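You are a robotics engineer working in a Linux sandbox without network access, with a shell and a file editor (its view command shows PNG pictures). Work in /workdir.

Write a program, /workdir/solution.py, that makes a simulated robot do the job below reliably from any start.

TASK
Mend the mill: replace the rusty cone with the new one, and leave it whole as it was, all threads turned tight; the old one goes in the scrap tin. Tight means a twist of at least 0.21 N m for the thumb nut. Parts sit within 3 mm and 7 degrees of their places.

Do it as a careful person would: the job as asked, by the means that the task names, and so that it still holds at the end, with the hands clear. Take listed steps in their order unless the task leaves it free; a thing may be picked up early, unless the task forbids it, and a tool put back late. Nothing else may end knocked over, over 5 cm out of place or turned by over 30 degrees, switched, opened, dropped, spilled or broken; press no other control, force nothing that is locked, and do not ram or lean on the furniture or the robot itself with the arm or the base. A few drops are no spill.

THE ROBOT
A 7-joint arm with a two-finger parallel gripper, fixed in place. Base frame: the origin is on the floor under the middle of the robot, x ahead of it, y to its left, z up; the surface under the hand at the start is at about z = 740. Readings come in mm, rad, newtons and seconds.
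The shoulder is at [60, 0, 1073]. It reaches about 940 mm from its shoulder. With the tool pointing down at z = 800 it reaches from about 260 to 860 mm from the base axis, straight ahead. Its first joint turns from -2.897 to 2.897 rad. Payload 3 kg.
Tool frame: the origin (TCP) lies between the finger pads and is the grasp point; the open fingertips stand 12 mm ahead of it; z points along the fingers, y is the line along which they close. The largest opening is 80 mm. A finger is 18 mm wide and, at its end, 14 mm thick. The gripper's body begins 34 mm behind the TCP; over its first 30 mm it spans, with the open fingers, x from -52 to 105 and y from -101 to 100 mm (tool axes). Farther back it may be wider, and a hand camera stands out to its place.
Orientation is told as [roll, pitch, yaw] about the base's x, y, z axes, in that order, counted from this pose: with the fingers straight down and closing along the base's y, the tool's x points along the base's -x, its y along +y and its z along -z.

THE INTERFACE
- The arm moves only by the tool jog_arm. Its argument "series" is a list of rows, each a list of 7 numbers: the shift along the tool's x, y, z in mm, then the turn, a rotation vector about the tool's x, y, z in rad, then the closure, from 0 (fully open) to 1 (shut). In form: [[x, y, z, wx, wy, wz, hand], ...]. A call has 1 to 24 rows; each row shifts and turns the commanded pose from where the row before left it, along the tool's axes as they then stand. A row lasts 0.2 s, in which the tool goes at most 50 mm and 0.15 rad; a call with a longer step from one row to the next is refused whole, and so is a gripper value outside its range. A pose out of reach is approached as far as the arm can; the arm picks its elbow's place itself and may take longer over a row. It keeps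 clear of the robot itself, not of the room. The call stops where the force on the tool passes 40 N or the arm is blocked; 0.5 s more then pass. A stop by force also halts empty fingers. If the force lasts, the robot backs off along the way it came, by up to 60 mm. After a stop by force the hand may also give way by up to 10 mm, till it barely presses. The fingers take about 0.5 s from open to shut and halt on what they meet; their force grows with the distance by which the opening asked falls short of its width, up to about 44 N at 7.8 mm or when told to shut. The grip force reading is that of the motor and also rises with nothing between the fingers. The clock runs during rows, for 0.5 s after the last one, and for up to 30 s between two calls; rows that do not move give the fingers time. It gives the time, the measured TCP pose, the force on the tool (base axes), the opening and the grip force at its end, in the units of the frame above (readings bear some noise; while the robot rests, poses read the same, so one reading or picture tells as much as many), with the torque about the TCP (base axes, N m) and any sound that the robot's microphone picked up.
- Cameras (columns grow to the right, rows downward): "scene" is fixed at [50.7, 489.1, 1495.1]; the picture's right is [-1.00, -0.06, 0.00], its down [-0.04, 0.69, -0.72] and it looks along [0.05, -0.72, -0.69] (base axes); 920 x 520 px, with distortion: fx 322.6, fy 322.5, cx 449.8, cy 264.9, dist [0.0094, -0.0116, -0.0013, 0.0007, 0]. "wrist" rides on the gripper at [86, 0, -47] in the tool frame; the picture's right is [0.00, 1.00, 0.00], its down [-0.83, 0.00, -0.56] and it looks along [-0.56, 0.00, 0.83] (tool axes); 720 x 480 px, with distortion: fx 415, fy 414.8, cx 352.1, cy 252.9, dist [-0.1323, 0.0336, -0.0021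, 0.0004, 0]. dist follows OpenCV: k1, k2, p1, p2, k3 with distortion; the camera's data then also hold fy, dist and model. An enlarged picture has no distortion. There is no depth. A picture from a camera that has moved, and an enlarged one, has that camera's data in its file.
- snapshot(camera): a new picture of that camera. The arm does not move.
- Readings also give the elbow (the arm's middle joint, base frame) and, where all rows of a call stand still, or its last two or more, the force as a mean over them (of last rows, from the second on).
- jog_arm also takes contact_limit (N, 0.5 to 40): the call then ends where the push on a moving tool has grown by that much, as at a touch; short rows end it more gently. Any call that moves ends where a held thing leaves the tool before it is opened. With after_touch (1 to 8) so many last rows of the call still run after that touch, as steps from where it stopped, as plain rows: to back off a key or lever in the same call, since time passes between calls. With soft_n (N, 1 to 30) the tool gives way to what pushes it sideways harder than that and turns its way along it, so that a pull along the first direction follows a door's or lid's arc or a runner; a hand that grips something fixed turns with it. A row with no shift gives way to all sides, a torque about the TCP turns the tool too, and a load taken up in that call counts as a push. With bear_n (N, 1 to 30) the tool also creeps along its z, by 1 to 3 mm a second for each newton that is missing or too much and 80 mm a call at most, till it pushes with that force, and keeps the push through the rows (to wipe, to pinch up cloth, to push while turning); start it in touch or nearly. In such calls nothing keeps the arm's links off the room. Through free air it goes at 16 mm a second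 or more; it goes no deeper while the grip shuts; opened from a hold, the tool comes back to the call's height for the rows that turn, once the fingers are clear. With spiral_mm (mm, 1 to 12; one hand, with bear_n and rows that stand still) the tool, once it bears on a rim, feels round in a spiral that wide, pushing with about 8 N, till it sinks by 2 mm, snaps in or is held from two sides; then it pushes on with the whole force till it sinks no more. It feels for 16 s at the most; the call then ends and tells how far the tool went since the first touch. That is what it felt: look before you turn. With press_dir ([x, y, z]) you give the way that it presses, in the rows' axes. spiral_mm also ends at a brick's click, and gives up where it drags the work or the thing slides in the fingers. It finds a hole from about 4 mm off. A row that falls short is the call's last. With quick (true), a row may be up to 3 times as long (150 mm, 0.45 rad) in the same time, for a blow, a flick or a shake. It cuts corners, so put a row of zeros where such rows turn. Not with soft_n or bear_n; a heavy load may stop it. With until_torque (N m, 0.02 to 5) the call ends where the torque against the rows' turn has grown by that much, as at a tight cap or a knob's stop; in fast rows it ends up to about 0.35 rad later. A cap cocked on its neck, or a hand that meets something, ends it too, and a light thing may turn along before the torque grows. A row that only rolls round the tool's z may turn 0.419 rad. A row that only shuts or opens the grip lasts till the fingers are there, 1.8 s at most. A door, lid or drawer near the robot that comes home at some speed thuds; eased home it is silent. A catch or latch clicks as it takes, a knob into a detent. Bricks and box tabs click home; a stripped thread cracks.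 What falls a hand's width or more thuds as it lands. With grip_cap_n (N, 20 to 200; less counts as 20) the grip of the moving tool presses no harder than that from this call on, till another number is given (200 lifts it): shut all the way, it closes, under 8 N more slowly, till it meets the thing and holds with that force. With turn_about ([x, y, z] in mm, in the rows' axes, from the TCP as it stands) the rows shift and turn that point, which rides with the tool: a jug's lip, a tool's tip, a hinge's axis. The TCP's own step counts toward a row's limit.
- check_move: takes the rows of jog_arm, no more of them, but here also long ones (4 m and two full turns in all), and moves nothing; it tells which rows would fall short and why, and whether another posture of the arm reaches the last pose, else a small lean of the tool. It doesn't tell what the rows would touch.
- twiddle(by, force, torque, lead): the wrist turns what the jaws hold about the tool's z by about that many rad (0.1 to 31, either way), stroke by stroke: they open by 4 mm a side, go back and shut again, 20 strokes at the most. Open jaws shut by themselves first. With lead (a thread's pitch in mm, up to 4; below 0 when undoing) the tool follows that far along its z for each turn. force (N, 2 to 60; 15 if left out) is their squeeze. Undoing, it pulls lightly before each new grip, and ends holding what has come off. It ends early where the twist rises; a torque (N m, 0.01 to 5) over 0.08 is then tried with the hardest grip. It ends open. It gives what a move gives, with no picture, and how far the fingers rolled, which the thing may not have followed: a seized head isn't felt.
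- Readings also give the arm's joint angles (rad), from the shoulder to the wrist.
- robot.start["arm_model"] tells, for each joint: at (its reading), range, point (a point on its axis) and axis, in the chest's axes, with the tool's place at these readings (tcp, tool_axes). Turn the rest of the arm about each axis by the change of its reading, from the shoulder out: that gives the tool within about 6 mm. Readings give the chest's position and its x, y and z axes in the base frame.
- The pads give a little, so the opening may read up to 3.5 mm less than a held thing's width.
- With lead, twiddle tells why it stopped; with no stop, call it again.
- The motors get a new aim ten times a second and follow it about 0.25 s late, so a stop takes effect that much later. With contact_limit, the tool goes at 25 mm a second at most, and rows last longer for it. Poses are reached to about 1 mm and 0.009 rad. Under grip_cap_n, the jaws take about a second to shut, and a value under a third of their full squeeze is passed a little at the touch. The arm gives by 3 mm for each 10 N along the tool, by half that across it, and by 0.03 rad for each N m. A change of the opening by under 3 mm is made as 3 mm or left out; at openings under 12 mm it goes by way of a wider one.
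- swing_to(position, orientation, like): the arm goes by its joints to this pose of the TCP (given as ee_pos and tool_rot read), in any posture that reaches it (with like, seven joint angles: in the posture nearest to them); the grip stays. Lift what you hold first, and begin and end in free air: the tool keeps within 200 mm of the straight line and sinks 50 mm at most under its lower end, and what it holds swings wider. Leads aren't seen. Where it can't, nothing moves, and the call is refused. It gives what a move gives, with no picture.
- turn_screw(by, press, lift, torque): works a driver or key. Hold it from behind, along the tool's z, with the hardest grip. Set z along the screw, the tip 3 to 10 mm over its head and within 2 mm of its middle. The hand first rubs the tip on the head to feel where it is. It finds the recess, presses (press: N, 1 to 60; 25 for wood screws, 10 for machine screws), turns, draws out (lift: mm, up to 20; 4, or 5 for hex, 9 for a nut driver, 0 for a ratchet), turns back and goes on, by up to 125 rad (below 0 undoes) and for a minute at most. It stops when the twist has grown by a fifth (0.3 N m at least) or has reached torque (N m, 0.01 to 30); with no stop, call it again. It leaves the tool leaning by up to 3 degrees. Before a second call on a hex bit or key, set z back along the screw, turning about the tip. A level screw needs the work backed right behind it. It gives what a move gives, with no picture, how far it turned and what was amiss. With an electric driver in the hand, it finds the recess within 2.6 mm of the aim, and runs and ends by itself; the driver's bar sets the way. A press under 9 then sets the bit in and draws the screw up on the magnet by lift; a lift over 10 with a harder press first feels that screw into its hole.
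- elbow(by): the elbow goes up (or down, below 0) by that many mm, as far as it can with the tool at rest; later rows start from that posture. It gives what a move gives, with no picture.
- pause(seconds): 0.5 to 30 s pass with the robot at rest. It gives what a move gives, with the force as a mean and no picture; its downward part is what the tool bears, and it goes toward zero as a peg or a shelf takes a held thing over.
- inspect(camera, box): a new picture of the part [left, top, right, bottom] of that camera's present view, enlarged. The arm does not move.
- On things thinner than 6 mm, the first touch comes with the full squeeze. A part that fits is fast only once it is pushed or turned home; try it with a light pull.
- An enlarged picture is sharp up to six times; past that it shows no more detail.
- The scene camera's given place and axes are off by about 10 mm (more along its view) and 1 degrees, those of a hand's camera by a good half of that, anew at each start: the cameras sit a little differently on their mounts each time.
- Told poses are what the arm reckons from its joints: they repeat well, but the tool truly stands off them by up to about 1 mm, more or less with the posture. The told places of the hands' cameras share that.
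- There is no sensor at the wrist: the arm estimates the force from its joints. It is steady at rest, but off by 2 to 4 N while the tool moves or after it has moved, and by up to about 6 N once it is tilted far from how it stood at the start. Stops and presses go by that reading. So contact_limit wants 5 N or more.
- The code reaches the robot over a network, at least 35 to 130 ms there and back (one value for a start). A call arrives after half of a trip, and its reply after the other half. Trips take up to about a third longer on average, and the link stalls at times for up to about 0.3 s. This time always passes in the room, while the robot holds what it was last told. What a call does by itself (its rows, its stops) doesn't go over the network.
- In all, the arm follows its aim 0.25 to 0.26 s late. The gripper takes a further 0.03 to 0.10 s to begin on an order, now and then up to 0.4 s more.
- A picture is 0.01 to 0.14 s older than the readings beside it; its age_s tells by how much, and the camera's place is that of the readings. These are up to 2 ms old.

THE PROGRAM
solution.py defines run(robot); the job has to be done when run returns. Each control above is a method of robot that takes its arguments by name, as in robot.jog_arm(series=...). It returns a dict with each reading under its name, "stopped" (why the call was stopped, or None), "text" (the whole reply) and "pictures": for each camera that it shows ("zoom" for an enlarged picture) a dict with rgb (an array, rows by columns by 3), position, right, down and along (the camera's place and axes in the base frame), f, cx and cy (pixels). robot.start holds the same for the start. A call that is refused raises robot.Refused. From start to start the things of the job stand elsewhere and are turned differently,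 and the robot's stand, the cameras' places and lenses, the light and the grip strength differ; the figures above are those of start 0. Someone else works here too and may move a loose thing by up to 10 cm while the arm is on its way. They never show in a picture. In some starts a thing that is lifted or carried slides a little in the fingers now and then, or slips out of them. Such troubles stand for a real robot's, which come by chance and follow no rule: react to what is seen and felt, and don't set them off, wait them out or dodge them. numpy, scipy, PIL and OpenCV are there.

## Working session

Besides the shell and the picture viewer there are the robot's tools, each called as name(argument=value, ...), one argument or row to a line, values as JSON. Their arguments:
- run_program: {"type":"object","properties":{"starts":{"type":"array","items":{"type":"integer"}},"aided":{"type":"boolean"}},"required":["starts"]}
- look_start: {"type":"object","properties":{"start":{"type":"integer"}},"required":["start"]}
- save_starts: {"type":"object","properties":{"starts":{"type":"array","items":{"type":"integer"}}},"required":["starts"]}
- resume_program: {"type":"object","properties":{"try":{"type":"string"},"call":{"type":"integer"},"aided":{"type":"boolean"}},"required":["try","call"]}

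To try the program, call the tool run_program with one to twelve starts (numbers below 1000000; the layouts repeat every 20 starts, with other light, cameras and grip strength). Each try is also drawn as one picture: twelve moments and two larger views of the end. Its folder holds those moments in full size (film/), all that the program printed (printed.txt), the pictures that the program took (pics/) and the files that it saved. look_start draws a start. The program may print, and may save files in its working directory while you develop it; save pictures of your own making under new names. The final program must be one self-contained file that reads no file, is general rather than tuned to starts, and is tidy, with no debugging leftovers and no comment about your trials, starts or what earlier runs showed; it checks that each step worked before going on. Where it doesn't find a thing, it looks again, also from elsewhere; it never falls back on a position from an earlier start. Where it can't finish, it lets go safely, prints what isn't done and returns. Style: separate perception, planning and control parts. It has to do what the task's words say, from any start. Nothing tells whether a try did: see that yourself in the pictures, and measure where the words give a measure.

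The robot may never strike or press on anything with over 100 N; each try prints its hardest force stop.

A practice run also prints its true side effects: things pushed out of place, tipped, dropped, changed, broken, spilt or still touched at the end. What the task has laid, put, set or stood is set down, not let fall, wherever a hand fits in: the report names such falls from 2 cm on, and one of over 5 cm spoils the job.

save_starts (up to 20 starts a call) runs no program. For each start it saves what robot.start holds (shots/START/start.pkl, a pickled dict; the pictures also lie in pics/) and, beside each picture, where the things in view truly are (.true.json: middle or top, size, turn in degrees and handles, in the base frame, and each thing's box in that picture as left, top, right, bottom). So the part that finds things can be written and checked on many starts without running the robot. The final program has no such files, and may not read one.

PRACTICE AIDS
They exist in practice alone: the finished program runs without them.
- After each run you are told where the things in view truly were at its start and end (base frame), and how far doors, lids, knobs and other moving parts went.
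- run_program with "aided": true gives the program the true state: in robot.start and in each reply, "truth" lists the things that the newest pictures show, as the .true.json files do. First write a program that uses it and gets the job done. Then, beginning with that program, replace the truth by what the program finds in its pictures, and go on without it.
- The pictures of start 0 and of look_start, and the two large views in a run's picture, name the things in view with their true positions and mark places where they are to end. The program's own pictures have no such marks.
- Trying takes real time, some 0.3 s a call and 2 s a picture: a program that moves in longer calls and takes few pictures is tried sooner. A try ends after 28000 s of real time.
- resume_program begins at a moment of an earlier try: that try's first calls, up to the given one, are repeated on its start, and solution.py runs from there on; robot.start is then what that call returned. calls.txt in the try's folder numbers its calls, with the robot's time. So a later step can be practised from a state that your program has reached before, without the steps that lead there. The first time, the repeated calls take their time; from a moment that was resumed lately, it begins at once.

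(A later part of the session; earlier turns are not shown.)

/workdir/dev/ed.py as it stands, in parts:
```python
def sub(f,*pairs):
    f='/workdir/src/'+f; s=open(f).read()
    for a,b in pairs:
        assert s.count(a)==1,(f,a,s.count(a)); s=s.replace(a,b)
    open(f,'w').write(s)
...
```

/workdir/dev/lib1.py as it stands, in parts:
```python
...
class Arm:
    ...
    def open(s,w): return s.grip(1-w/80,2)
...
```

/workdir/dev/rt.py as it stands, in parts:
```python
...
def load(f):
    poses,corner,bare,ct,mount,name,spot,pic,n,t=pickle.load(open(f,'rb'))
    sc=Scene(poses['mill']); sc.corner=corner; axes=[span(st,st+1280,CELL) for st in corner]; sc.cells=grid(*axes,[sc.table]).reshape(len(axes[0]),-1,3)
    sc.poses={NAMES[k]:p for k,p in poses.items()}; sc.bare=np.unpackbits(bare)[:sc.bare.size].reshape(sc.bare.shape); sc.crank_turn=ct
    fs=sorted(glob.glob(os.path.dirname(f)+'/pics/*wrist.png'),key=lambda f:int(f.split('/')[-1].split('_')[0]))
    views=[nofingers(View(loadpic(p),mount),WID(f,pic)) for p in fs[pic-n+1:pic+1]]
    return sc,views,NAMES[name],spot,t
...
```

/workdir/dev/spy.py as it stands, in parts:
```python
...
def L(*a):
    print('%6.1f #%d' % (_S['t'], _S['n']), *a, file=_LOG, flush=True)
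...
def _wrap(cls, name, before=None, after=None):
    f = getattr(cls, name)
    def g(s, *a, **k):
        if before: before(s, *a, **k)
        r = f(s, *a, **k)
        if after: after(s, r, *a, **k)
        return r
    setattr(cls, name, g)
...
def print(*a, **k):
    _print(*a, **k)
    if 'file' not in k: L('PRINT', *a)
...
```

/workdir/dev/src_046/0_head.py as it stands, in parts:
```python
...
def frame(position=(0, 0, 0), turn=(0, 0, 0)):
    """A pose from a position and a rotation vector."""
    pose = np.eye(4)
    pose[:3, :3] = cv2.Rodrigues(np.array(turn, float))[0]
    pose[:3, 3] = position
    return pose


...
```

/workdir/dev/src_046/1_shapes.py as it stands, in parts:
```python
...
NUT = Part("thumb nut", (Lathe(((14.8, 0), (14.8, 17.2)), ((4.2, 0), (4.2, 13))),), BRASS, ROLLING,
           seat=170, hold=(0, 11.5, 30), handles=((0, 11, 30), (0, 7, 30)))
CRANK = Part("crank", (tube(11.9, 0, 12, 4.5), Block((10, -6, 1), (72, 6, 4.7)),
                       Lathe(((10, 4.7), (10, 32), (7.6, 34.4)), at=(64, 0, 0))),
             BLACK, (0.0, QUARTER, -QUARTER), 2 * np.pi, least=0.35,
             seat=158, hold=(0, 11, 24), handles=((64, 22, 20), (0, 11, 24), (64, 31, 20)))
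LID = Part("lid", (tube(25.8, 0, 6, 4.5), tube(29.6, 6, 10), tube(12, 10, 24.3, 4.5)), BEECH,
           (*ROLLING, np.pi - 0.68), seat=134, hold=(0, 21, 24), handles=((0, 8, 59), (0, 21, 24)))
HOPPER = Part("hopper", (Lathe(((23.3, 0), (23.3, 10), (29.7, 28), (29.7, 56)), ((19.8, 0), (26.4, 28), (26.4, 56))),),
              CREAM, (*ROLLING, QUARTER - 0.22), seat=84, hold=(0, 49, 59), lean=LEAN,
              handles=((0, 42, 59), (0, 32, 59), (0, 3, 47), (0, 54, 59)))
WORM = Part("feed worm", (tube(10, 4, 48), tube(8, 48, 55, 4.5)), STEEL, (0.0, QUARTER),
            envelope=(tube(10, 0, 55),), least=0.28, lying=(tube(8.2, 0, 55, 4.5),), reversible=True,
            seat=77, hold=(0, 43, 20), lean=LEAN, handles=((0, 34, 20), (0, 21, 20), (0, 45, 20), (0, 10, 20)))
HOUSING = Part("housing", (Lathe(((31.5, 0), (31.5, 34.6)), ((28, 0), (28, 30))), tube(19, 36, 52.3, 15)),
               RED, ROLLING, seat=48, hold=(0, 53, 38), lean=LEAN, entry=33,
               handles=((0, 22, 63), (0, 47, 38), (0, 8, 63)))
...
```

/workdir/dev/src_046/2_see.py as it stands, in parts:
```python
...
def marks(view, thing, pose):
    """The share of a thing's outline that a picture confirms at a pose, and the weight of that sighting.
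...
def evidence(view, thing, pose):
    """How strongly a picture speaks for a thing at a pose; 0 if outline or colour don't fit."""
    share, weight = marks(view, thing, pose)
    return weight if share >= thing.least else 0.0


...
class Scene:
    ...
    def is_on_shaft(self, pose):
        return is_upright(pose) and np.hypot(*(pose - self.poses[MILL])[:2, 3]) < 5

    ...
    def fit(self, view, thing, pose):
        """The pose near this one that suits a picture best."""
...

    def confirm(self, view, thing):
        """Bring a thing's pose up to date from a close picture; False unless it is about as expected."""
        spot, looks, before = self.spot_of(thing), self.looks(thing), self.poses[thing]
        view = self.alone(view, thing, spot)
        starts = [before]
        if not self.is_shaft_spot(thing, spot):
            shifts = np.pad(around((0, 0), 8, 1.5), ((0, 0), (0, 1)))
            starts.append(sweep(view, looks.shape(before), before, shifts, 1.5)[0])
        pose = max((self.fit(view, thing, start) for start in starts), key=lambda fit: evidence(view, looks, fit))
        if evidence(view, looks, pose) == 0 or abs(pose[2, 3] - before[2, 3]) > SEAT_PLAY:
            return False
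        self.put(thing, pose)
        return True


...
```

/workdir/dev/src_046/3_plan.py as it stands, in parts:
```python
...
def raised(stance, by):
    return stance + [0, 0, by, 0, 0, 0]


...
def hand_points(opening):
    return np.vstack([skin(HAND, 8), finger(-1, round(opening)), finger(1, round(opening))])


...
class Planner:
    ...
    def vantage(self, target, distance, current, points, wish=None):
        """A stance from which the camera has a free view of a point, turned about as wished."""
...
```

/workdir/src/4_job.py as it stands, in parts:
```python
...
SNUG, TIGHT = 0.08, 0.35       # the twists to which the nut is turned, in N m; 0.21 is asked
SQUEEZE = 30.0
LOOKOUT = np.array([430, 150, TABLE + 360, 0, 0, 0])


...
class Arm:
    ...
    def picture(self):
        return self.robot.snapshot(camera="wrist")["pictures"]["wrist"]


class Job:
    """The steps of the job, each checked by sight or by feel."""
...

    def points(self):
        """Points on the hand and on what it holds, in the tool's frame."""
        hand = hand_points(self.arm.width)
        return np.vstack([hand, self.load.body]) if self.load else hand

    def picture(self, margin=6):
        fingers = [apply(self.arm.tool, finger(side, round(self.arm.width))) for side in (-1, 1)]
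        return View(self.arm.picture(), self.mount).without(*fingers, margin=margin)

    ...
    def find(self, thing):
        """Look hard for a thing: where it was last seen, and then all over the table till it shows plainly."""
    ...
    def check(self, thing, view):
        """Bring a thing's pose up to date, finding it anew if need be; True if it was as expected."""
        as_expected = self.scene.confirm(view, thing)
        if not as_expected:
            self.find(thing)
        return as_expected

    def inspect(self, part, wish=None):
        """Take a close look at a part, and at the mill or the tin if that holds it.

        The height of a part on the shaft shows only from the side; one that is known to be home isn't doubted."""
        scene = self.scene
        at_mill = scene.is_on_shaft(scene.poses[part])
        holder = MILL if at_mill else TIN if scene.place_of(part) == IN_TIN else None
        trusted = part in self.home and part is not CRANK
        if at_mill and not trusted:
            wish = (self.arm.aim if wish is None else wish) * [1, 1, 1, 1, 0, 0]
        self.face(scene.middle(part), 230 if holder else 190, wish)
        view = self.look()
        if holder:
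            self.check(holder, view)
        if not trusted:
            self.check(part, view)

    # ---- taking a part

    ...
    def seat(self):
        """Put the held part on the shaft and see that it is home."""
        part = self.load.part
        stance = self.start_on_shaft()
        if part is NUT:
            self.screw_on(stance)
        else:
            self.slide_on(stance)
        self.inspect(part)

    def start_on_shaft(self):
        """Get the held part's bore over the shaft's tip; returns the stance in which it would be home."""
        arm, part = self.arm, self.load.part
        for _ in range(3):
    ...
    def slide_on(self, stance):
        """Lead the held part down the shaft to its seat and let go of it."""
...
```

```bash
cd /workdir && cat src/3_plan.py
```

```text
# ======================================================================================
# Planning
# ======================================================================================
# A stance of the hand is (x, y, z, yaw, lean, roll): the middle of its pads and how it is turned.

SHOULDER = np.array([60.0, 0.0, 1073.0])
UPPER_ARM, FOREARM, FOREARM_KINK, WRIST_OFFSET, WRIST_BACK = 326.6, 392.8, 0.21, 88.0, 207.0
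BULGES = (-15.0, 80.0)         # the forearm ends in two balls, which lie this far to the side of the wrist
MID_TWIST = 0.785              # yaw against the arm's heading in the middle of the last joint's range
CAMERA = np.array([86.0, 0.0, -47.0])
SIGHTS = np.array([[-0.49, 0.0, 0.872], [-0.43, -0.48, 0.765], [-0.43, 0.48, 0.765]])
POINTING_DOWN = frame(turn=(0, np.pi, 0))
TURNS = span(-np.pi, np.pi, np.pi / 12)[1:]
LEANS = np.radians([-30, -20, -10, -4, 0, 4, 8, 15, 30, 42, 50, 58])
DEEPEST = SHAFT_TOP - 99       # with the pads any lower, the camera's strut lands on the shaft ...
DODGE = 0.1                    # ... unless the hand rolls this far aside
SHORT_DROP = 14.0              # the farthest that a part may have to sink when the fingers open
DETOUR = 6.0                   # the cost of putting a part down only to take it up again
CRANK_LEAD = 0.015             # the nut's last turn drags the crank back by about this much
BALL = Lathe(((32, -54), (60, -20), (60, 20))).surface(12)


def tool_pose(stance):
    x, y, z, yaw, lean, roll = stance
    return (standing(x, y, z, yaw) @ frame(turn=(roll, 0, 0)) @ frame(turn=(0, lean + np.pi, 0))
            @ frame((0, 0, -PAD_AHEAD)))


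def wound(yaw, position):
    """The same yaw, counted as the wrist has to wind to it."""
    middle = heading(position[:3] - SHOULDER) + MID_TWIST
    return middle + wrap(yaw - middle)


def stance_of(tool):
    pads = apply(tool, (0, 0, PAD_AHEAD))
    yaw, roll, lean = Rotation.from_matrix((tool @ POINTING_DOWN)[:3, :3]).as_euler("ZXY")
    return np.array([*pads, wound(yaw, pads), lean, roll])


def stance_at(pads, yaw, lean, roll=0.0):
    return np.array([*pads, wound(yaw, pads), lean, roll])


def raised(stance, by):
    return stance + [0, 0, by, 0, 0, 0]


def between(start, goal, step, turn):
    """Evenly spaced stances after the start, up to the goal."""
    count = max(1, np.linalg.norm((goal - start)[:3]) / step, np.linalg.norm((goal - start)[3:]) / turn)
    return np.linspace(start, goal, int(np.ceil(count)) + 1)[1:]


def turning(start, goal):
    return 0.3 * np.linalg.norm((goal - start)[3:])


def posture(stance):
    """The hand's root, the wrist, the elbow and the forearm's axis when the elbow is up."""
    tool = tool_pose(stance)
    along = tool[:3, 2]
    root = tool[:3, 3] - WRIST_BACK * along
    axis = flat(heading(root - SHOULDER))
    for _ in range(4):
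        offset = axis - (axis @ along) * along
        wrist = root - WRIST_OFFSET * offset / np.linalg.norm(offset)
        line = wrist - SHOULDER
        out, reach = flat(heading(line)), np.linalg.norm(line)
        cosine = (reach ** 2 + FOREARM ** 2 - UPPER_ARM ** 2) / (2 * reach * FOREARM)
        pitch = np.arcsin(line[2] / reach) - np.arccos(min(cosine, 1))
        axis = out * np.cos(pitch - FOREARM_KINK) + UP * np.sin(pitch - FOREARM_KINK)
    return root, wrist, wrist - FOREARM * (out * np.cos(pitch) + UP * np.sin(pitch)), axis


def stretch(stance):
    """How far the arm is toward each of its limits: 0 is at ease, 1 is at the limit."""
    root, wrist, _, axis = posture(stance)
    x, y, z = tool_pose(stance)[:3, :3].T
    reach, bend = np.linalg.norm(wrist - SHOULDER), np.arccos(axis @ z)
    bent_back = z[2] > np.cos(bend) * axis[2]
    twist = abs(wrap(np.arctan2((wrist - root) @ y, (wrist - root) @ x) - MID_TWIST))
    yaw = stance[3] - heading(stance[:3] - SHOULDER)
    ranges = ((reach, 630, 712), (reach, 360, 270), (bend, 0.7, 0.5 if bent_back else 0.15), (twist, 2.3, 2.8),
              (yaw, -1.9, -2.3), (yaw, 2.9, 3.5))
    return np.maximum([(value - easy) / (limit - easy) for value, easy, limit in ranges], 0)


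def strain(stance, allowed=1.0):
    """A cost that grows as the arm nears its limits, and is infinite past them."""
    shares = stretch(stance)
    return np.inf if np.any(shares > allowed) else 2 * np.sum(shares ** 2)


def hand_points(opening):
    return np.vstack([skin(HAND, 8), finger(-1, round(opening)), finger(1, round(opening))])


def arm_points(stance, points):
    """Points of the arm's end in the room; `points` are those that ride with the tool."""
    root, wrist, elbow, axis = posture(stance)
    tool = tool_pose(stance)
    side = np.cross(axis, tool[:3, 2])
    ends = wrist + np.outer(BULGES, side / np.linalg.norm(side))
    centres = (root, *np.linspace(ends, (elbow, elbow), 7)[:4].reshape(-1, 3))
    return np.vstack([apply(tool, points), *(BALL + centre for centre in centres)])


def lowest(pose, points):
    return apply(pose, points)[:, 2].min()


def cheapest(options, extra, haste=0.0):
    """The (cost, option) of least cost, to which extra(option) is added as seldom as will do.

    With each option that proves possible, the search gets content with one that costs `haste` more."""
    best, slack = (np.inf, None), 0.0
    for cost, option in sorted(options, key=lambda entry: entry[0]):
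        if cost + slack >= best[0]:
            break
        cost += extra(option)
        slack += haste * (cost < np.inf)
        if cost < best[0]:
            best = cost, option
    return best


@dataclass
class Load:
    """A part in the fingers."""
    part: Part
    grip: np.ndarray           # its pose in the tool's frame
    width: float
    for_mill: bool             # whether it is held so that it can be seated
    sag: float = 0.0           # how much too early it touched down last time, as it does once it has slid

    @property
    def body(self):
        return apply(self.grip, self.part.bulk)

    def depth(self, tool):
        """The heights of the part's and of the hand's lowest point, the latter less a little clearance."""
        return lowest(tool, self.body), lowest(tool, hand_points(self.width)) - 1

    def settings(self):
        """Ways to set the part down, as (cost, lean, where the pads are from the spot at yaw 0).

        The cost counts how far from upright the part will rest, and how far it has to topple and sink."""
        righting = wrap(np.arctan2(self.grip[0, 2], -self.grip[2, 2]), np.pi if self.part.reversible else 2 * np.pi)
        for lean in (*LEANS, np.clip(righting, LEANS[0], LEANS[-1])):
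            tool = tool_pose((0, 0, 0, 0, lean, 0))
            pose = tool @ self.grip
            foot, hand = self.depth(tool)
            gap = max(0.0, foot - hand)
            if gap < SHORT_DROP:
                tilt, rest = self.part.toppling(pose)
                cost = 4 * rest + (1 if rest else 3) * abs(tilt - rest) + gap / 12
                yield cost, lean, np.array([*-self.part.middle(pose)[:2], gap - foot])


class Room:
    """The free space over the table: for some margins, a map of the heights to stay over."""
    MARGINS = ((15, 12, 0), (8, 5, 1), (3, 0, 3))      # beside, above, and the cost of having no more

    def __init__(self, scene, without=()):
        self.scene, self.cell, self.clutter = scene, scene.cell, scene.clutter()
        heights = np.maximum(self.clutter, scene.tops(set(scene.poses) - set(without)))
        self.floors = [scene.table + cv2.dilate(heights + above * (heights > 0), disc(beside))
                       for beside, above, _ in self.MARGINS]

    def shortfall(self, points):
        """How far these points have to rise to be well clear."""
        return max(0.0, (self.floors[0][self.cell(points)] - points[:, 2]).max())

    @cached_property
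    def crowding(self):
        """A map that is 1 over and close by unknown things, and 0.5 round the parts on the table."""
        parked = self.scene.tops(self.scene.parts(ON_TABLE))
        return np.maximum(cv2.dilate(self.clutter, disc(42)) > 0, 0.5 * (cv2.dilate(parked, disc(30)) > 0))

    def exposure(self, path):
        """How far a path runs over things on which a load could fall."""
        return np.hypot(*np.diff(path[:, :2], axis=0).T) @ self.crowding[self.cell(path[1:])]

    def lifted(self, corners, points, glide):
        """The corners of a path, raised to clear all that is in its way.

        With `glide` it sinks toward its end as early as it can, else it comes straight down there."""
        legs = [between(a, b, 10, 0.06) for a, b in zip(corners, corners[1:])]
        path = np.vstack([corners[0], *legs])
        needs = np.array([self.shortfall(arm_points(stance, points)) for stance in path])
        floors = np.where(needs > 0.5, path[:, 2] + needs, 0)
        top, end, left = floors.max(), path[-1, 2], np.arange(len(path))[::-1]
        over = floors > end
        sinking = int(np.min(left[over] * (top - end) / (floors[over] - end))) if glide and over.any() else 0
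        heights = np.where(left >= sinking, top, end + (top - end) * left / max(sinking, 1))
        bends = sorted({*np.cumsum([0, *map(len, legs)]), len(path) - 1 - sinking})
        return [raised(path[bend], max(0, heights[bend] - path[bend, 2])) for bend in bends] + [corners[-1]]

    def cramp(self, points):
        cells = self.cell(points)
        for floor, (_, _, cost) in zip(self.floors, self.MARGINS):
            if np.all(floor[cells] <= points[:, 2] + 0.5):
                return cost
        return np.inf


class Planner:
    """Chooses stances and paths. Those that the arm has failed at are shunned from then on."""

    def __init__(self, scene):
        self.scene = scene
        self.failed = []

    def supposing(self, part, pose):
        """A planner for the scene as it would be with a part at this pose, or without it."""
        planner = copy(self)
        planner.scene = copy(self.scene)
        planner.scene.poses = {thing: at for thing, at in {**self.scene.poses, part: pose}.items() if at is not None}
        return planner

    def cost(self, stance, points, room):
        cost = max(strain(stance), strain(raised(stance, 40)))
        if cost < np.inf:
            cost += room.cramp(arm_points(stance, points))
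        return cost + sum(4 for other in self.failed
                          if np.linalg.norm((stance - other) * [1, 1, 0.2, 150, 150, 0]) < 60)

    def hover(self, stance, points, least=25.0):
        """The stance over this one from which the hand is free to travel."""
        return raised(stance, max(least, Room(self.scene).shortfall(arm_points(stance, points))))

    def route(self, start, goal, points, laden):
        """The corners of a clear path, or None.

        A laden hand keeps its lean, stays low, and rather goes round things than over them."""
        room = Room(self.scene)
        middle = (start + goal)[:3] / 2
        allowed = np.maximum(stretch(start) + 0.1, 1.05)
        options = [(0.0, [])]
        for back in (0, 100, 200):
            spot = middle - back * flat(heading(middle - SHOULDER))
            easy = heading(spot - SHOULDER) + MID_TWIST + np.array([-2.3, 2.3])
            for lean in (1,) if laden else (1, 0):
                vias = [np.array([*spot, np.clip(end[3], *easy), lean * end[4], 0]) for end in (start, goal)]
                options.append((1 + back / 100, vias))
        for aside in (-150, -100, -50, 50, 100, 150) if laden else ():
            shift = np.pad(aside * flat(heading(goal - start) + QUARTER), (0, 3))
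            options.append((abs(aside) / 250, [(start + goal) / 2 + shift]))

        def trouble(way):
            corners = room.lifted(*way)
            path = np.vstack([between(a, b, 20, 0.15) for a, b in zip(corners, corners[1:])])
            return 0.5 * max(strain(stance, allowed) for stance in path) + laden * room.exposure(path) / 50

        _, way = cheapest([(cost + (glide != laden), ([start, *vias, goal], points, glide))
                           for cost, vias in options for glide in {laden, False}], trouble)
        return None if way is None else room.lifted(*way)

    def vantage(self, target, distance, current, points, wish=None):
        """A stance from which the camera has a free view of a point, turned about as wished."""
        room = Room(self.scene)
        wish = current if wish is None else wish
        rays = (points - CAMERA) / np.linalg.norm(points - CAMERA, axis=1, keepdims=True)
        past_load = SIGHTS[np.argmin(np.maximum((rays @ SIGHTS.T).max(0), 0.995))]
        sight = CAMERA + span(0, distance - 90, 10)[:, None] * past_load
        options = []
        for turn, lean, farther in grid(TURNS, sorted({0.0, LEAN / 2, LEAN, wish[4]}), (0, 30, 70, 130)):
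            tool = tool_pose((0, 0, 0, wish[3] + turn, lean, 0))
            stance = stance_at(target - apply(tool, CAMERA + (distance + farther) * past_load), wish[3] + turn, lean)
            options.append((3 * turning(wish, stance) + farther / 100, stance))
        return cheapest(options, lambda stance: self.cost(stance, np.vstack([points, sight]), room))[1]

    # ---- taking a part

    def pinches(self, part, pose, for_mill):
        """Where the pads can close on a part that lies at a pose, as (cost, point, yaw, width)."""
        axis, upright = heading(pose[:, 2]), abs(pose[2, 2]) > 0.97
        for rank, (x, z, width) in enumerate([part.hold] if for_mill else part.handles):
            if not upright:
                yaws = [(0, axis), (0, axis + np.pi)]
            elif part is CRANK and x == 0:
                yaws = [(turn / 2 + abs(skew), heading(pose[:, 0]) + turn + skew)
                        for turn in (0, np.pi) for skew in (-0.2, -0.1, 0, 0.1, 0.2)]
            else:
                yaws = [(0, heading(pose[:, 0]) + turn) for turn in TURNS]
            yield from ((rank / 2 + cost, apply(pose, (x, 0, z)), yaw, width) for cost, yaw in yaws)
        if abs(pose[2, 2]) < 0.2 and part.period == 0:
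            across, _, length = np.ptp(part.bulk, axis=0)
            for turn in (-QUARTER, QUARTER):
                yield 3, part.middle(pose) + (across / 2 - 10) * UP, axis + turn, length

    def taking(self, part, for_mill, current):
        """The cost and best (stance, opening, load) for taking a part; for_mill asks for the seating grip."""
        scene, pose = self.scene, self.scene.poses[part]
        on_shaft = scene.is_on_shaft(pose)
        seating_grip = for_mill or on_shaft
        room = Room(scene, [part, MILL, *scene.parts(SEATED, ON_SHAFT)] if on_shaft else [part])
        level = scene.levels(part.middle(pose)[None])[0]
        own_top = None if seating_grip else scene.table + scene.tops([part])
        options = []
        for cost, pads, yaw, width in self.pinches(part, pose, seating_grip):
            roll = DODGE if on_shaft and pads[2] < scene.table + DEEPEST else 0.0
            for lean in (part.lean,) if seating_grip else LEANS:
                rise = max(0.0, level + 1.5 - lowest(tool_pose((*pads, 0, lean, 0)), finger(1, 0)))
                stance = stance_at(pads + rise * UP, yaw, lean, roll)
                load = Load(part, np.linalg.inv(tool_pose(stance)) @ pose, width, seating_grip)
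                options += [(cost + rise / 5 + (18 - spare) / 9 + turning(current, stance),
                             (stance, min(width + spare, 79), load)) for spare in (18, 9)]

        def extra(option):
            stance, opening, load = option
            cost = self.cost(stance, hand_points(opening), room)
            if cost == np.inf or on_shaft:
                return cost
            if for_mill:
                seating = stance_of(scene.seat(part) @ np.linalg.inv(load.grip))
                return cost + min(strain(seating), np.inf if part is CRANK else 1.5)
            hand = apply(tool_pose(stance), hand_points(opening))
            if np.any(hand[:, 2] < own_top[scene.cell(hand)]):
                return np.inf
            return cost + min((setting[0] for setting in load.settings()), default=np.inf)

        return cheapest(options, extra)

    def blocker(self, part, current):
        """A neighbour that can be taken and is all that keeps the hand from a part, or None."""
        for other in self.scene.neighbours(part, self.scene.parts(ON_TABLE)):
            if self.supposing(other, None).taking(part, False, current)[1] and self.taking(other, False, current)[1]:
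                return other
        return None

    def dragging(self, part, current):
        """The stances between which the shut fingers can drag a part by its top into the open, or None."""
        scene, pose = self.scene, self.scene.poses[part]
        room, points = Room(scene, [part]), hand_points(0)
        body, middle = scene.body(part), scene.middle(part)
        crest = body[np.argmin(np.linalg.norm(body - middle - 60 * UP, axis=1))]
        starts = [stance_at(crest - apply(tool_pose((0, 0, 0, yaw, lean, 0)), (0, 0, 12)) + 9 * np.sin(lean) * UP,
                            yaw, lean) for yaw, lean in grid(TURNS, (0, LEAN / 2, LEAN))]
        starts = [(self.cost(start, points, room) + start[4] + turning(current, start), start) for start in starts]
        options = []
        for way, turn in grid((25, 50, 80), TURNS[::3]):
            shift = way * flat(turn)
            if (np.ptp(scene.levels(np.array([middle, middle + shift + 12 * flat(turn)]))) == 0
                    and all(room.cramp(body + share * shift + 5 * UP) < np.inf for share in (0.6, 1))):
                step = np.pad(shift, (0, 3))
                cost, start = cheapest(starts, lambda stance: self.cost(stance + step, points, room))
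                if start is not None:
                    options.append((cost + way / 50, (start, start + step)))
        return cheapest(options, lambda ends: self.supposing(part, frame((ends[1] - ends[0])[:3]) @ pose)
                        .taking(part, False, current)[0])[1]

    # ---- putting a part down

    def free_spots(self, part):
        """Spots on the table that have room for a part, with their costs."""
        scene = self.scene
        mill = scene.poses[MILL][:2, 3]
        spots = around(mill, 520, 20)
        free = (scene.clutter() == 0) & (scene.tops(scene.poses) == 0)
        gaps = CELL * cv2.distanceTransform(free.astype(np.uint8), cv2.DIST_L2, 5)[scene.cell(spots)]
        gaps -= np.ptp(part.bulk[:, 0]) / 2
        costs = np.hypot(*(spots - mill).T) / 150 + np.maximum(60 - gaps, 0) / 15
        costs += np.maximum(np.hypot(*(spots - SHOULDER[:2]).T) - np.hypot(*(mill - SHOULDER[:2])), 0) / 40
        for thing, berth in ((MILL, 160), (TIN, 130), (NEW_CONE, 135)):
            if thing in scene.poses:
                costs += np.maximum(berth - np.hypot(*(spots - scene.middle(thing)[:2]).T), 0) / 10
        return [(cost, np.array([*spot, scene.table])) for cost, spot in zip(costs[gaps > 15], spots[gaps > 15])]

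    def righting(self, part, pose, room):
        """The cost of a grip on a lying part from which the hand can lean far enough to stand it up."""
        costs = []
        for (_, pads, yaw, width), lean in zip(self.pinches(part, pose, False), (LEANS[-1], LEANS[0])):
            stance = stance_at((*pads[:2], max(pads[2], self.scene.table + 15)), yaw, lean)
            costs.append(self.cost(stance, hand_points(min(width + 18, 79)), room))
        return min(costs)

    def putting(self, load, place, current, regrip=False):
        """The best stance for setting a held part down on the table or in the tin, or None.

        There has to be room afterwards to right it if it lies on its side, or with `regrip` to seat it."""
        scene, part = self.scene, load.part
        room = Room(scene)
        points = np.vstack([hand_points(min(load.width + (4 if place == IN_TIN else 14), 79)), load.body])
        ways = sorted(load.settings(), key=lambda setting: setting[0])
        if place == IN_TIN:
            spots = [(np.hypot(x, y) / 20 + short / 4, apply(scene.poses[TIN], (x, y, TIN_FLOOR + short)))
                     for x, y, short in grid(span(-21, 21, 11), span(-21, 21, 11), (0, SHORT_DROP))]
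        else:
            spots, ways = self.free_spots(part), ways[:1]
        options = []
        for (tilt_cost, lean, offset), turn in ((way, turn) for way in ways for turn in TURNS):
            yaw = current[3] + turn
            shift = apply(standing(0, 0, 0, yaw), offset)
            for cost, spot in spots:
                stance = stance_at(spot + shift, yaw, lean)
                options.append((cost + tilt_cost + 0.3 * abs(stance[3] - current[3]), stance))

        def extra(stance):
            cost = self.cost(stance, points, room)
            if cost == np.inf or place == IN_TIN:
                return cost
            pose = part.fallen(tool_pose(stance) @ load.grip, scene.table)
            if not is_upright(pose):
                return cost + min(self.righting(part, pose, room), DETOUR)
            return cost + (max(0.0, self.supposing(part, pose).taking(part, True, stance)[0] - 1.5) if regrip else 0)

        return cheapest(options, extra, 0.02 * regrip)[1]

    def seating(self, load, current):
        """The best stance in which a held part would be on its seat, or None."""
        scene, part = self.scene, load.part
        room = Room(scene, [MILL, *scene.parts(SEATED, ON_SHAFT)])
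        options = []
        for turn in (0,) if part is CRANK else TURNS:
            stance = stance_of(scene.seat(part) @ frame(turn=(0, 0, turn)) @ np.linalg.inv(load.grip))
            options.append((turning(current, stance) + (turn != 0), stance))
        return cheapest(options, lambda stance: self.cost(stance, hand_points(load.width + 18), room))[1]

    def straightening(self, current):
        """The best stance in which the closing jaws bring the crank's knob to its place, or None."""
        scene = self.scene
        room = Room(scene, [MILL, *scene.parts(SEATED, ON_SHAFT)])
        crank = scene.seat(CRANK) @ frame(turn=(0, 0, CRANK_LEAD))
        stances = [stance_at(apply(crank, (64, 0, 27)), heading(crank[:, 0]) + turn, 0) for turn in (0, np.pi)]
        return cheapest([(turning(current, stance), stance) for stance in stances],
                        lambda stance: self.cost(stance, hand_points(64), room))[1]


def next_step(scene):
    """The part to move next and the place for it, or None when the mill is mended."""
    mounted = [part for part in (OLD_CONE, *MENDED) if part in scene.parts(SEATED, ON_SHAFT)]
    if OLD_CONE in mounted[:-1]:
        return mounted[-1], ON_TABLE
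    if OLD_CONE not in scene.parts(IN_TIN):
        return OLD_CONE, IN_TIN
    for index, part in enumerate(MENDED):
        if part not in scene.parts(SEATED):
            return (mounted[-1], ON_TABLE) if set(mounted) & set(MENDED[index + 1:]) else (part, SEATED)
    return None
```

```bash
cd /workdir && cat runs/046_start114/printed.txt && cat dev/pv.py && ls runs/046_start114/pics | grep wrist.png | cat -n | sed -n 38,56p && head -5 runs/046_start114/calls.txt && sed -n 440,520p runs/046_start114/calls.txt | cut -c1-150
```

```text
Mishap: the arm was stopped in row 5: the held thing left the tool; the commanded pose is now the measured one.
The mill is mended and the rusty cone is in the scrap tin.
import sys,glob,cv2,numpy as np
# pv.py RUN n n n : tile wrist pictures (numbers as in log 'pic n')
d=glob.glob('/workdir/runs/'+sys.argv[1]+'*')[0]; fs=sorted(glob.glob(d+'/pics/*wrist.png'),key=lambda f:int(f.split('/')[-1].split('_')[0]))
off=1 if fs and fs[0].split('/')[-1].startswith('000') else 0
ims=[]
for a in sys.argv[2:]:
    im=cv2.imread(fs[int(a)-1+off]); cv2.putText(im,a,(5,25),0,0.9,(0,255,0),2); ims.append(cv2.resize(im,(540,360),interpolation=cv2.INTER_AREA) if len(sys.argv)>6 else im)
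c=3 if len(ims)>4 else 2
while len(ims)%c: ims.append(ims[0]*0)
cv2.imwrite('/workdir/v/a.png',np.vstack([np.hstack(ims[i:i+c]) for i in range(0,len(ims),c)]))
    38	332_wrist.png
    39	344_wrist.png
    40	348_wrist.png
    41	361_wrist.png
    42	373_wrist.png
    43	376_wrist.png
    44	388_wrist.png
    45	402_wrist.png
    46	406_wrist.png
    47	417_wrist.png
    48	428_wrist.png
    49	432_wrist.png
    50	443_wrist.png
    51	454_wrist.png
    52	457_wrist.png
    53	469_wrist.png
    54	480_wrist.png
    55	483_wrist.png
    56	493_wrist.png
1 1.0 s jog_arm
2 2.8 s jog_arm
3 2.9 s snapshot
4 13.2 s check_move
5 15.0 s jog_arm
440 948.9 s jog_arm
441 952.3 s jog_arm
442 953.5 s jog_arm
443 956.4 s jog_arm
444 957.5 s jog_arm
445 960.0 s jog_arm
446 960.3 s check_move
447 962.1 s jog_arm
448 962.2 s snapshot
449 963.3 s check_move
450 966.3 s jog_arm
451 966.4 s snapshot
452 967.9 s jog_arm
453 968.2 s check_move
454 969.7 s jog_arm
455 971.3 s jog_arm
456 972.6 s jog_arm
457 974.2 s jog_arm
458 976.2 s jog_arm
459 976.6 s check_move
460 979.5 s jog_arm
461 979.7 s snapshot
462 980.9 s check_move
463 982.3 s jog_arm
464 983.3 s jog_arm
465 986.3 s jog_arm
466 987.5 s jog_arm
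467 988.7 s jog_arm
468 989.7 s jog_arm
469 1060.7 s twiddle
470 1061.7 s jog_arm
471 1062.7 s jog_arm
472 1134.7 s twiddle
473 1135.7 s jog_arm
474 1136.7 s jog_arm
475 1191.5 s twiddle
476 1192.7 s jog_arm
477 1194.8 s jog_arm
478 1195.1 s check_move
479 1196.9 s jog_arm
480 1197.0 s snapshot
481 1199.0 s jog_arm
482 1199.3 s check_move
483 1202.5 s jog_arm
484 1204.1 s jog_arm
485 1205.5 s jog_arm
486 1208.9 s jog_arm
487 1210.3 s jog_arm
488 1212.2 s jog_arm
489 1212.5 s check_move
490 1214.3 s jog_arm
491 1214.4 s snapshot
492 1216.6 s jog_arm
493 1216.9 s check_move
494 1218.7 s jog_arm
495 1220.3 s jog_arm
496 1221.7 s jog_arm
497 1222.7 s jog_arm
498 1223.7 s jog_arm
499 1236.5 s twiddle
500 1237.8 s jog_arm
501 1239.9 s jog_arm
502 1240.2 s check_move
503 1242.3 s jog_arm
504 1243.5 s jog_arm
505 1243.6 s snapshot
506 1244.4 s check_move
507 1246.8 s jog_arm
508 1246.8 s snapshot
509 1248.1 s check_move
510 1250.1 s jog_arm
511 1250.2 s snapshot
512 1250.6 s check_move
513 1253.0 s jog_arm
514 1253.0 s snapshot
515 1253.5 s check_move
516 1257.1 s jog_arm
517 1257.2 s snapshot
518 1257.6 s check_move
519 1261.0 s jog_arm
520 1261.1 s snapshot
```

```bash
cd /workdir && python3 dev/pv.py 046_start114 42 43 44 45 46 47 && sed -n 368,408p runs/046_start114/calls.txt | tr '\n' ';'
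```

```text
368 842.3 s jog_arm;369 846.5 s jog_arm;370 846.9 s check_move;371 848.3 s jog_arm;372 848.4 s snapshot;373 849.6 s check_move;374 851.8 s jog_arm;375 853.2 s jog_arm;376 853.3 s snapshot;377 854.8 s jog_arm;378 855.1 s check_move;379 856.5 s jog_arm;380 858.3 s jog_arm;381 859.7 s jog_arm;382 861.3 s jog_arm;383 863.2 s jog_arm;384 863.7 s check_move;385 865.7 s jog_arm;386 868.1 s jog_arm;387 868.2 s snapshot;388 869.0 s check_move;389 870.4 s jog_arm;390 871.6 s jog_arm;391 875.0 s jog_arm;392 879.2 s jog_arm;393 882.0 s jog_arm;394 883.2 s jog_arm;395 885.5 s jog_arm;396 885.8 s check_move;397 887.5 s jog_arm;398 887.6 s snapshot;399 888.5 s check_move;400 891.9 s jog_arm;401 892.0 s snapshot;402 893.5 s jog_arm;403 893.8 s check_move;404 895.2 s jog_arm;405 896.8 s jog_arm;406 898.2 s jog_arm;407 900.3 s jog_arm;408 902.2 s jog_arm;
```

View /workdir/v/a.png

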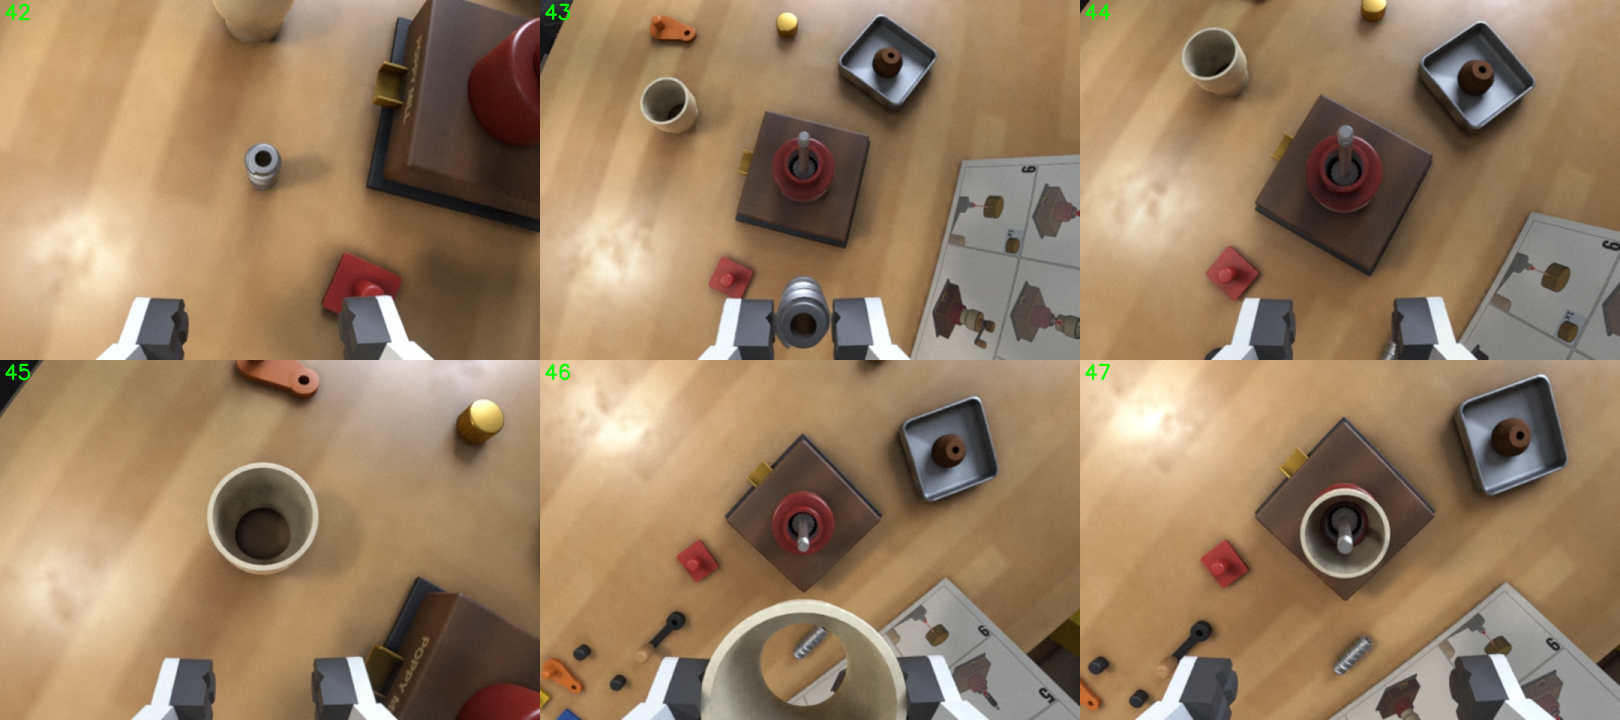

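```bash
cd /workdir && cat dev/ed.py && grep -n "points()" src/4_job.py && cat dev/sum.sh dev/ev.sh && python3 - <<'E'
import pickle,numpy as np
R=pickle.load(open('/workdir/dev/t5.pkl','rb'))
names=['new cone','grinding ring','housing','feed worm','hopper','lid']
for i,n in enumerate(names):
    a=[r for r in R if r[0]==n]; neg=[r[5] for r in R if i and r[0]==names[i-1]]
    print(n,len(a),np.percentile([r[4] for r in a],[0,2,10,50]).round(2), np.percentile(neg,[50,90,98,100]).round(2) if neg else '', np.sort([r[1] for r in a])[[0,1,-6,-5,-4,-3,-2,-1]])
E
```

```text
def sub(f,*pairs):
    f='/workdir/src/'+f; s=open(f).read()
    for a,b in pairs:
        assert s.count(a)==1,(f,a,s.count(a)); s=s.replace(a,b)
    open(f,'w').write(s)
def swap(f,start,end,new):
    f='/workdir/src/'+f; s=open(f).read(); assert s.count(start)==1,(start,s.count(start)); i=s.index(start); j=s.index(end,i+1) if end else len(s)
    open(f,'w').write(s[:i]+new+s[j:])
177:        corners = self.planner.route(self.arm.aim, goal, self.points(), laden=self.load is not None)
189:        self.travel(self.planner.hover(stance, self.points()))
195:        stance = self.planner.vantage(target, distance, self.arm.aim, self.points(), wish)
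202:        self.arm.go(self.planner.hover(self.arm.aim, self.points()), 5.0, contact_limit=14.0)
476:        self.travel(self.planner.hover(stance, self.points()))
515:        self.travel(self.planner.hover(stance, self.points()))
620:        arm.move(self.planner.hover(arm.aim, self.points(), least), 5.0, contact_limit=14.0)
#!/bin/bash
# sum.sh RUN : the notable lines of each try
for d in /workdir/runs/$1_*; do echo "--- $(basename $d)"; grep -E 'PRINT|== (find|work_in)|crank error|Error|cpu|(confirm|recognise).* False|check_move' $d/log.txt | cut -c1-${2:-170} | head -${3:-14}; done
#!/bin/bash
# ev.sh RUN FROMCALL TOCALL [pattern] : compact events
grep -v '     \. ' /workdir/runs/$1*/log.txt | awk -v a=$2 -v b=$3 '{n=substr($2,2)+0} n>=a && n<=b' | grep -E "${4:-.}" | cut -c8- | sed 's/  */ /g; s/ on the table//; s/recognise/R/; s/pics //; s/confirm/C/; s/thumb //g; s/Mishap: //; s/\[ /[/g; s/ yaw [^ ]*$//; s/spot \[[^]]*\] //' | cut -c1-${W:-150}
new cone 102 [-0.07 -0.02  0.02  0.3 ]  [-1.4 -1.4 16.9 16.9 17.2 17.2 17.7 18.1]
grinding ring 72 [0.32 0.49 0.64 0.75] [0.19 0.28 0.36 0.43] [-1.  -0.7  0.6  0.6  0.7  1.   2.3  4.7]
housing 75 [0.   0.28 0.63 0.7 ] [0.   0.   0.12 0.22] [-1.2 -1.   0.7  0.8  0.8  2.1  5.1  5.6]
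feed worm 76 [0.12 0.18 0.46 0.5 ] [0.13 0.18 0.19 0.2 ] [-1.2 -0.8  0.5  0.5  0.6  0.6  4.9 92.2]
hopper 73 [0.   0.22 0.62 0.73] [0.   0.   0.21 0.23] [-1.  -0.4  0.4  0.4  0.5  0.6  1.5  2.1]
lid 74 [0.   0.   0.52 0.57] [0. 0. 0. 0.] [-0.9 -0.4  2.8  4.6 17.4 34.6 35.  35.1]
```

```bash
cd /workdir && python3 - <<'E'
import sys; sys.path.insert(0,'dev')
from ed import *
sub('4_job.py',
('''SQUEEZE = 30.0
''','''SQUEEZE = 30.0
SLIP = 14.0                    # the room left under a carried part, which may have slid down in the fingers
'''),
('''    def points(self):
        """Points on the hand and on what it holds, in the tool's frame."""
        hand = hand_points(self.arm.width)
        return np.vstack([hand, self.load.body]) if self.load else hand
''','''    def points(self, slip=SLIP):
        """Points on the hand and on what it holds, also as if that had slid, in the tool's frame."""
        hand = hand_points(self.arm.width)
        return np.vstack([hand, self.load.body, self.load.body - slip * self.arm.tool[2, :3]]) if self.load else hand
'''),
('self.planner.vantage(target, distance, self.arm.aim, self.points(), wish)','self.planner.vantage(target, distance, self.arm.aim, self.points(slip=0), wish)'),
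('''        """Take a close look at a part, and at the mill or the tin if that holds it.
''','''        """Take a close look at a part, and at the mill or the tin if that holds it; returns the picture.
'''),
('''        if not trusted:
            self.check(part, view)
''','''        if not trusted:
            self.check(part, view)
        return view
'''),
('''            self.slide_on(stance)
        self.inspect(part)
''','''            self.slide_on(stance)
        view = self.inspect(part)
        if part is WORM and not self.scene.shows(view, part):      # it is slim enough to go down beside the shaft
            self.home.discard(part)
            self.find(part)
'''))
sub('2_see.py',
('''    def confirm(self, view, thing):
''','''    def shows(self, view, part):
        """Whether a picture shows a part about where it is thought to be."""
        return evidence(view, part, self.fit(view, part, self.poses[part])) > 0

    def confirm(self, view, thing):
'''))
E
cat > dev/slide.py <<'E'

# ---- dev: take parts too high, as if they had slid in the fingers
_SL = {}
_grasp = Job.grasp
def grasp(s, stance, opening, load):
    global SLIP
    part = load.part
    if load.for_mill and not s.scene.is_on_shaft(s.scene.poses[part]):
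        n = _SL[part] = _SL.get(part, 0) + 1
        d = {WORM: (19, 19), HOPPER: (12,), LID: (8,), HOUSING: (6,), NUT: (10,), CRANK: (6,)}.get(part, ())
        Job.points.__defaults__ = (0.0 if part is WORM and n == 1 else 14.0,)
        if n <= len(d):
            L('SLID', part.name, d[n - 1], Job.points.__defaults__)
            stance = raised(stance, d[n - 1])
    _grasp(s, stance, opening, load)
Job.grasp = grasp
_wrap(Scene, 'shows', after=lambda s, r, v, p: L('  shows', p.name, r, '%.2f' % marks(v, p, s.fit(v, p, s.poses[p]))[0], 'pic', _S['pic']))
E
dev/mk.sh dev/spy.py dev/slide.py
```

```text
(no output)
```

run_program(
  starts=[14,3,8,11],
  aided=true,
)

```text
start 14: the program ran to its end; ended at 1632 s after 755 calls; force stops 0; side effects: none; picture: runs/047_start14/film.png
truly, at the start (base frame, mm): cone middle [780.0, -23.0, 752.0], turned 140.0 degrees; mill housing middle [660.0, 75.0, 814.0], turned -90.0 degrees; seed hopper middle [660.0, 75.0, 852.0], turned -90.0 degrees; hopper lid middle [660.0, 75.0, 886.0], turned -90.0 degrees; mill crank middle [660.0, 44.0, 915.0], turned -90.0 degrees; thumb nut middle [660.0, 75.0, 919.0], turned -90.0 degrees; scrap tin top [726.0, 257.0, 744.0], turned -114.0 degrees; swivel cover middle [425.0, 235.0, 752.0], turned -92.0 degrees
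truly, at the end (base frame, mm): mill housing middle [659.0, 74.0, 814.0], turned -82.0 degrees; seed hopper middle [659.0, 74.0, 852.0], turned -95.0 degrees; hopper lid middle [659.0, 75.0, 886.0], turned -84.0 degrees; mill crank middle [659.0, 44.0, 915.0], turned -89.0 degrees; thumb nut middle [659.0, 75.0, 919.0], turned 11.0 degrees; rusty cone middle [726.0, 256.0, 756.0], turned -105.0 degrees; scrap tin top [726.0, 257.0, 744.0], turned -114.0 degrees; poppy mill middle [654.0, 75.0, 832.0], turned -90.0 degrees; red slider middle [605.0, -65.0, 753.0], turned -100.0 degrees; scrap tin middle [726.0, 257.0, 751.0], turned -114.0 degrees; mill leaflet middle [939.0, -61.0, 873.0], turned -92.0 degrees; swivel cover middle [425.0, 235.0, 752.0], turned -92.0 degrees
Mishap: the arm was stopped in row 7: the held thing left the tool; the commanded pose is now the measured one.
Mishap: the arm has no way there.
Mishap: the arm has no way there.
Mishap: the feed worm does not go down the shaft.
Mishap: the feed worm touches down too early.
Mishap: the thumb nut does not go down the shaft.
The mill is mended and the rusty cone is in the scrap tin.

start 3: the program ran to its end; ended at 1407 s after 619 calls; force stops 0; side effects: none; picture: runs/047_start3/film.png
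truly, at the start (base frame, mm): cone middle [771.0, -103.0, 752.0], turned -159.0 degrees; mill housing middle [660.0, 125.0, 814.0], turned -90.0 degrees; seed hopper middle [660.0, 125.0, 852.0], turned -90.0 degrees; hopper lid middle [660.0, 125.0, 886.0], turned -90.0 degrees; mill crank middle [660.0, 94.0, 915.0], turned -90.0 degrees; thumb nut middle [660.0, 125.0, 919.0], turned -90.0 degrees; scrap tin top [719.0, 354.0, 744.0], turned -72.0 degrees; swivel cover middle [425.0, 285.0, 752.0], turned -92.0 degrees
truly, at the end (base frame, mm): mill housing middle [660.0, 126.0, 814.0], turned -88.0 degrees; seed hopper middle [660.0, 126.0, 852.0], turned -89.0 degrees; hopper lid middle [660.0, 126.0, 886.0], turned -89.0 degrees; mill crank middle [660.0, 95.0, 915.0], turned -91.0 degrees; thumb nut middle [660.0, 126.0, 919.0], turned -166.0 degrees; rusty cone middle [718.0, 353.0, 756.0], turned -119.0 degrees; scrap tin top [719.0, 354.0, 744.0], turned -72.0 degrees; poppy mill middle [655.0, 126.0, 832.0], turned -90.0 degrees; red slider middle [605.0, -15.0, 753.0], turned -100.0 degrees; mill leaflet middle [944.0, 25.0, 873.0], turned -90.0 degrees; scrap tin middle [719.0, 354.0, 751.0], turned -72.0 degrees; swivel cover middle [425.0, 285.0, 752.0], turned -92.0 degrees
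Mishap: the arm fell short of its aim.
Mishap: the feed worm touches down too early.
Mishap: the feed worm does not go down the shaft.
Mishap: the feed worm touches down too early.
Mishap: the thumb nut does not go down the shaft.
The mill is mended and the rusty cone is in the scrap tin.

start 8: the program ran to its end; ended at 1699 s after 767 calls; force stops 0; side effects: none; picture: runs/047_start8/film.png
truly, at the start (base frame, mm): cone middle [677.0, 92.0, 752.0], turned -28.0 degrees; mill housing middle [660.0, 225.0, 814.0], turned -90.0 degrees; seed hopper middle [660.0, 225.0, 852.0], turned -90.0 degrees; hopper lid middle [660.0, 225.0, 886.0], turned -90.0 degrees; mill crank middle [660.0, 194.0, 915.0], turned -90.0 degrees; thumb nut middle [660.0, 225.0, 919.0], turned -90.0 degrees; scrap tin top [709.0, 448.0, 744.0], turned -127.0 degrees; pin cap middle [570.0, -153.0, 748.0], turned -90.0 degrees; red slider middle [605.0, 85.0, 753.0], turned -100.0 degrees; pin cap middle [640.0, -153.0, 748.0], turned -90.0 degrees; swivel cover middle [571.0, -220.0, 752.0], turned -90.0 degrees
truly, at the end (base frame, mm): mill housing middle [660.0, 225.0, 814.0], turned -78.0 degrees; seed hopper middle [660.0, 225.0, 852.0], turned -91.0 degrees; hopper lid middle [660.0, 225.0, 886.0], turned -92.0 degrees; mill crank middle [659.0, 194.0, 915.0], turned -93.0 degrees; thumb nut middle [660.0, 225.0, 919.0], turned -2.0 degrees; rusty cone middle [708.0, 449.0, 756.0], turned -107.0 degrees; scrap tin top [709.0, 448.0, 744.0], turned -127.0 degrees; poppy mill middle [655.0, 225.0, 832.0], turned -90.0 degrees; mill leaflet middle [889.0, 136.0, 873.0], turned -95.0 degrees; red slider middle [605.0, 85.0, 753.0], turned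 -100.0 degrees; scrap tin middle [709.0, 448.0, 751.0], turned -127.0 degrees; swivel cover middle [425.0, 385.0, 752.0], turned -92.0 degrees
Mishap: the arm was stopped in row 3: the force on the tool changed by as much as was asked; the commanded pose now lies on the row's line, as far along as the tool got.
Mishap: the arm was stopped in row 7: the force on the tool changed by as much as was asked; the commanded pose now lies on the row's line, as far along as the tool got.
Mishap: the feed worm does not go down the shaft.
Mishap: the feed worm touches down too early.
Mishap: the thumb nut does not go down the shaft.
The mill is mended and the rusty cone is in the scrap tin.

start 11: the program ran to its end; ended at 1280 s after 556 calls; force stops 0; side effects: none; picture: runs/047_start11/film.png
truly, at the start (base frame, mm): cone middle [684.0, 62.0, 752.0], turned 69.0 degrees; mill housing middle [660.0, 225.0, 814.0], turned -90.0 degrees; seed hopper middle [660.0, 225.0, 852.0], turned -90.0 degrees; hopper lid middle [660.0, 225.0, 886.0], turned -90.0 degrees; mill crank middle [660.0, 194.0, 915.0], turned -90.0 degrees; thumb nut middle [660.0, 225.0, 919.0], turned -90.0 degrees; scrap tin top [671.0, 465.0, 744.0], turned -82.0 degrees; pin cap middle [570.0, -153.0, 748.0], turned -90.0 degrees; red slider middle [605.0, 85.0, 753.0], turned -100.0 degrees
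truly, at the end (base frame, mm): mill housing middle [660.0, 226.0, 814.0], turned -86.0 degrees; seed hopper middle [660.0, 226.0, 852.0], turned -89.0 degrees; hopper lid middle [660.0, 226.0, 886.0], turned -89.0 degrees; mill crank middle [660.0, 195.0, 915.0], turned -91.0 degrees; thumb nut middle [660.0, 226.0, 919.0], turned -74.0 degrees; rusty cone middle [672.0, 466.0, 756.0], turned -108.0 degrees; scrap tin top [671.0, 465.0, 744.0], turned -82.0 degrees; poppy mill middle [655.0, 226.0, 832.0], turned -89.0 degrees; mill leaflet middle [883.0, 110.0, 873.0], turned -93.0 degrees; red slider middle [605.0, 85.0, 753.0], turned -100.0 degrees; scrap tin middle [671.0, 465.0, 751.0], turned -82.0 degrees; swivel cover middle [425.0, 385.0, 752.0], turned -92.0 degrees
Mishap: the feed worm does not go down the shaft.
Mishap: the arm was stopped in row 2: the held thing left the tool; the commanded pose is now the measured one.
Mishap: the thumb nut does not go down the shaft.
The mill is mended and the rusty cone is in the scrap tin.
```

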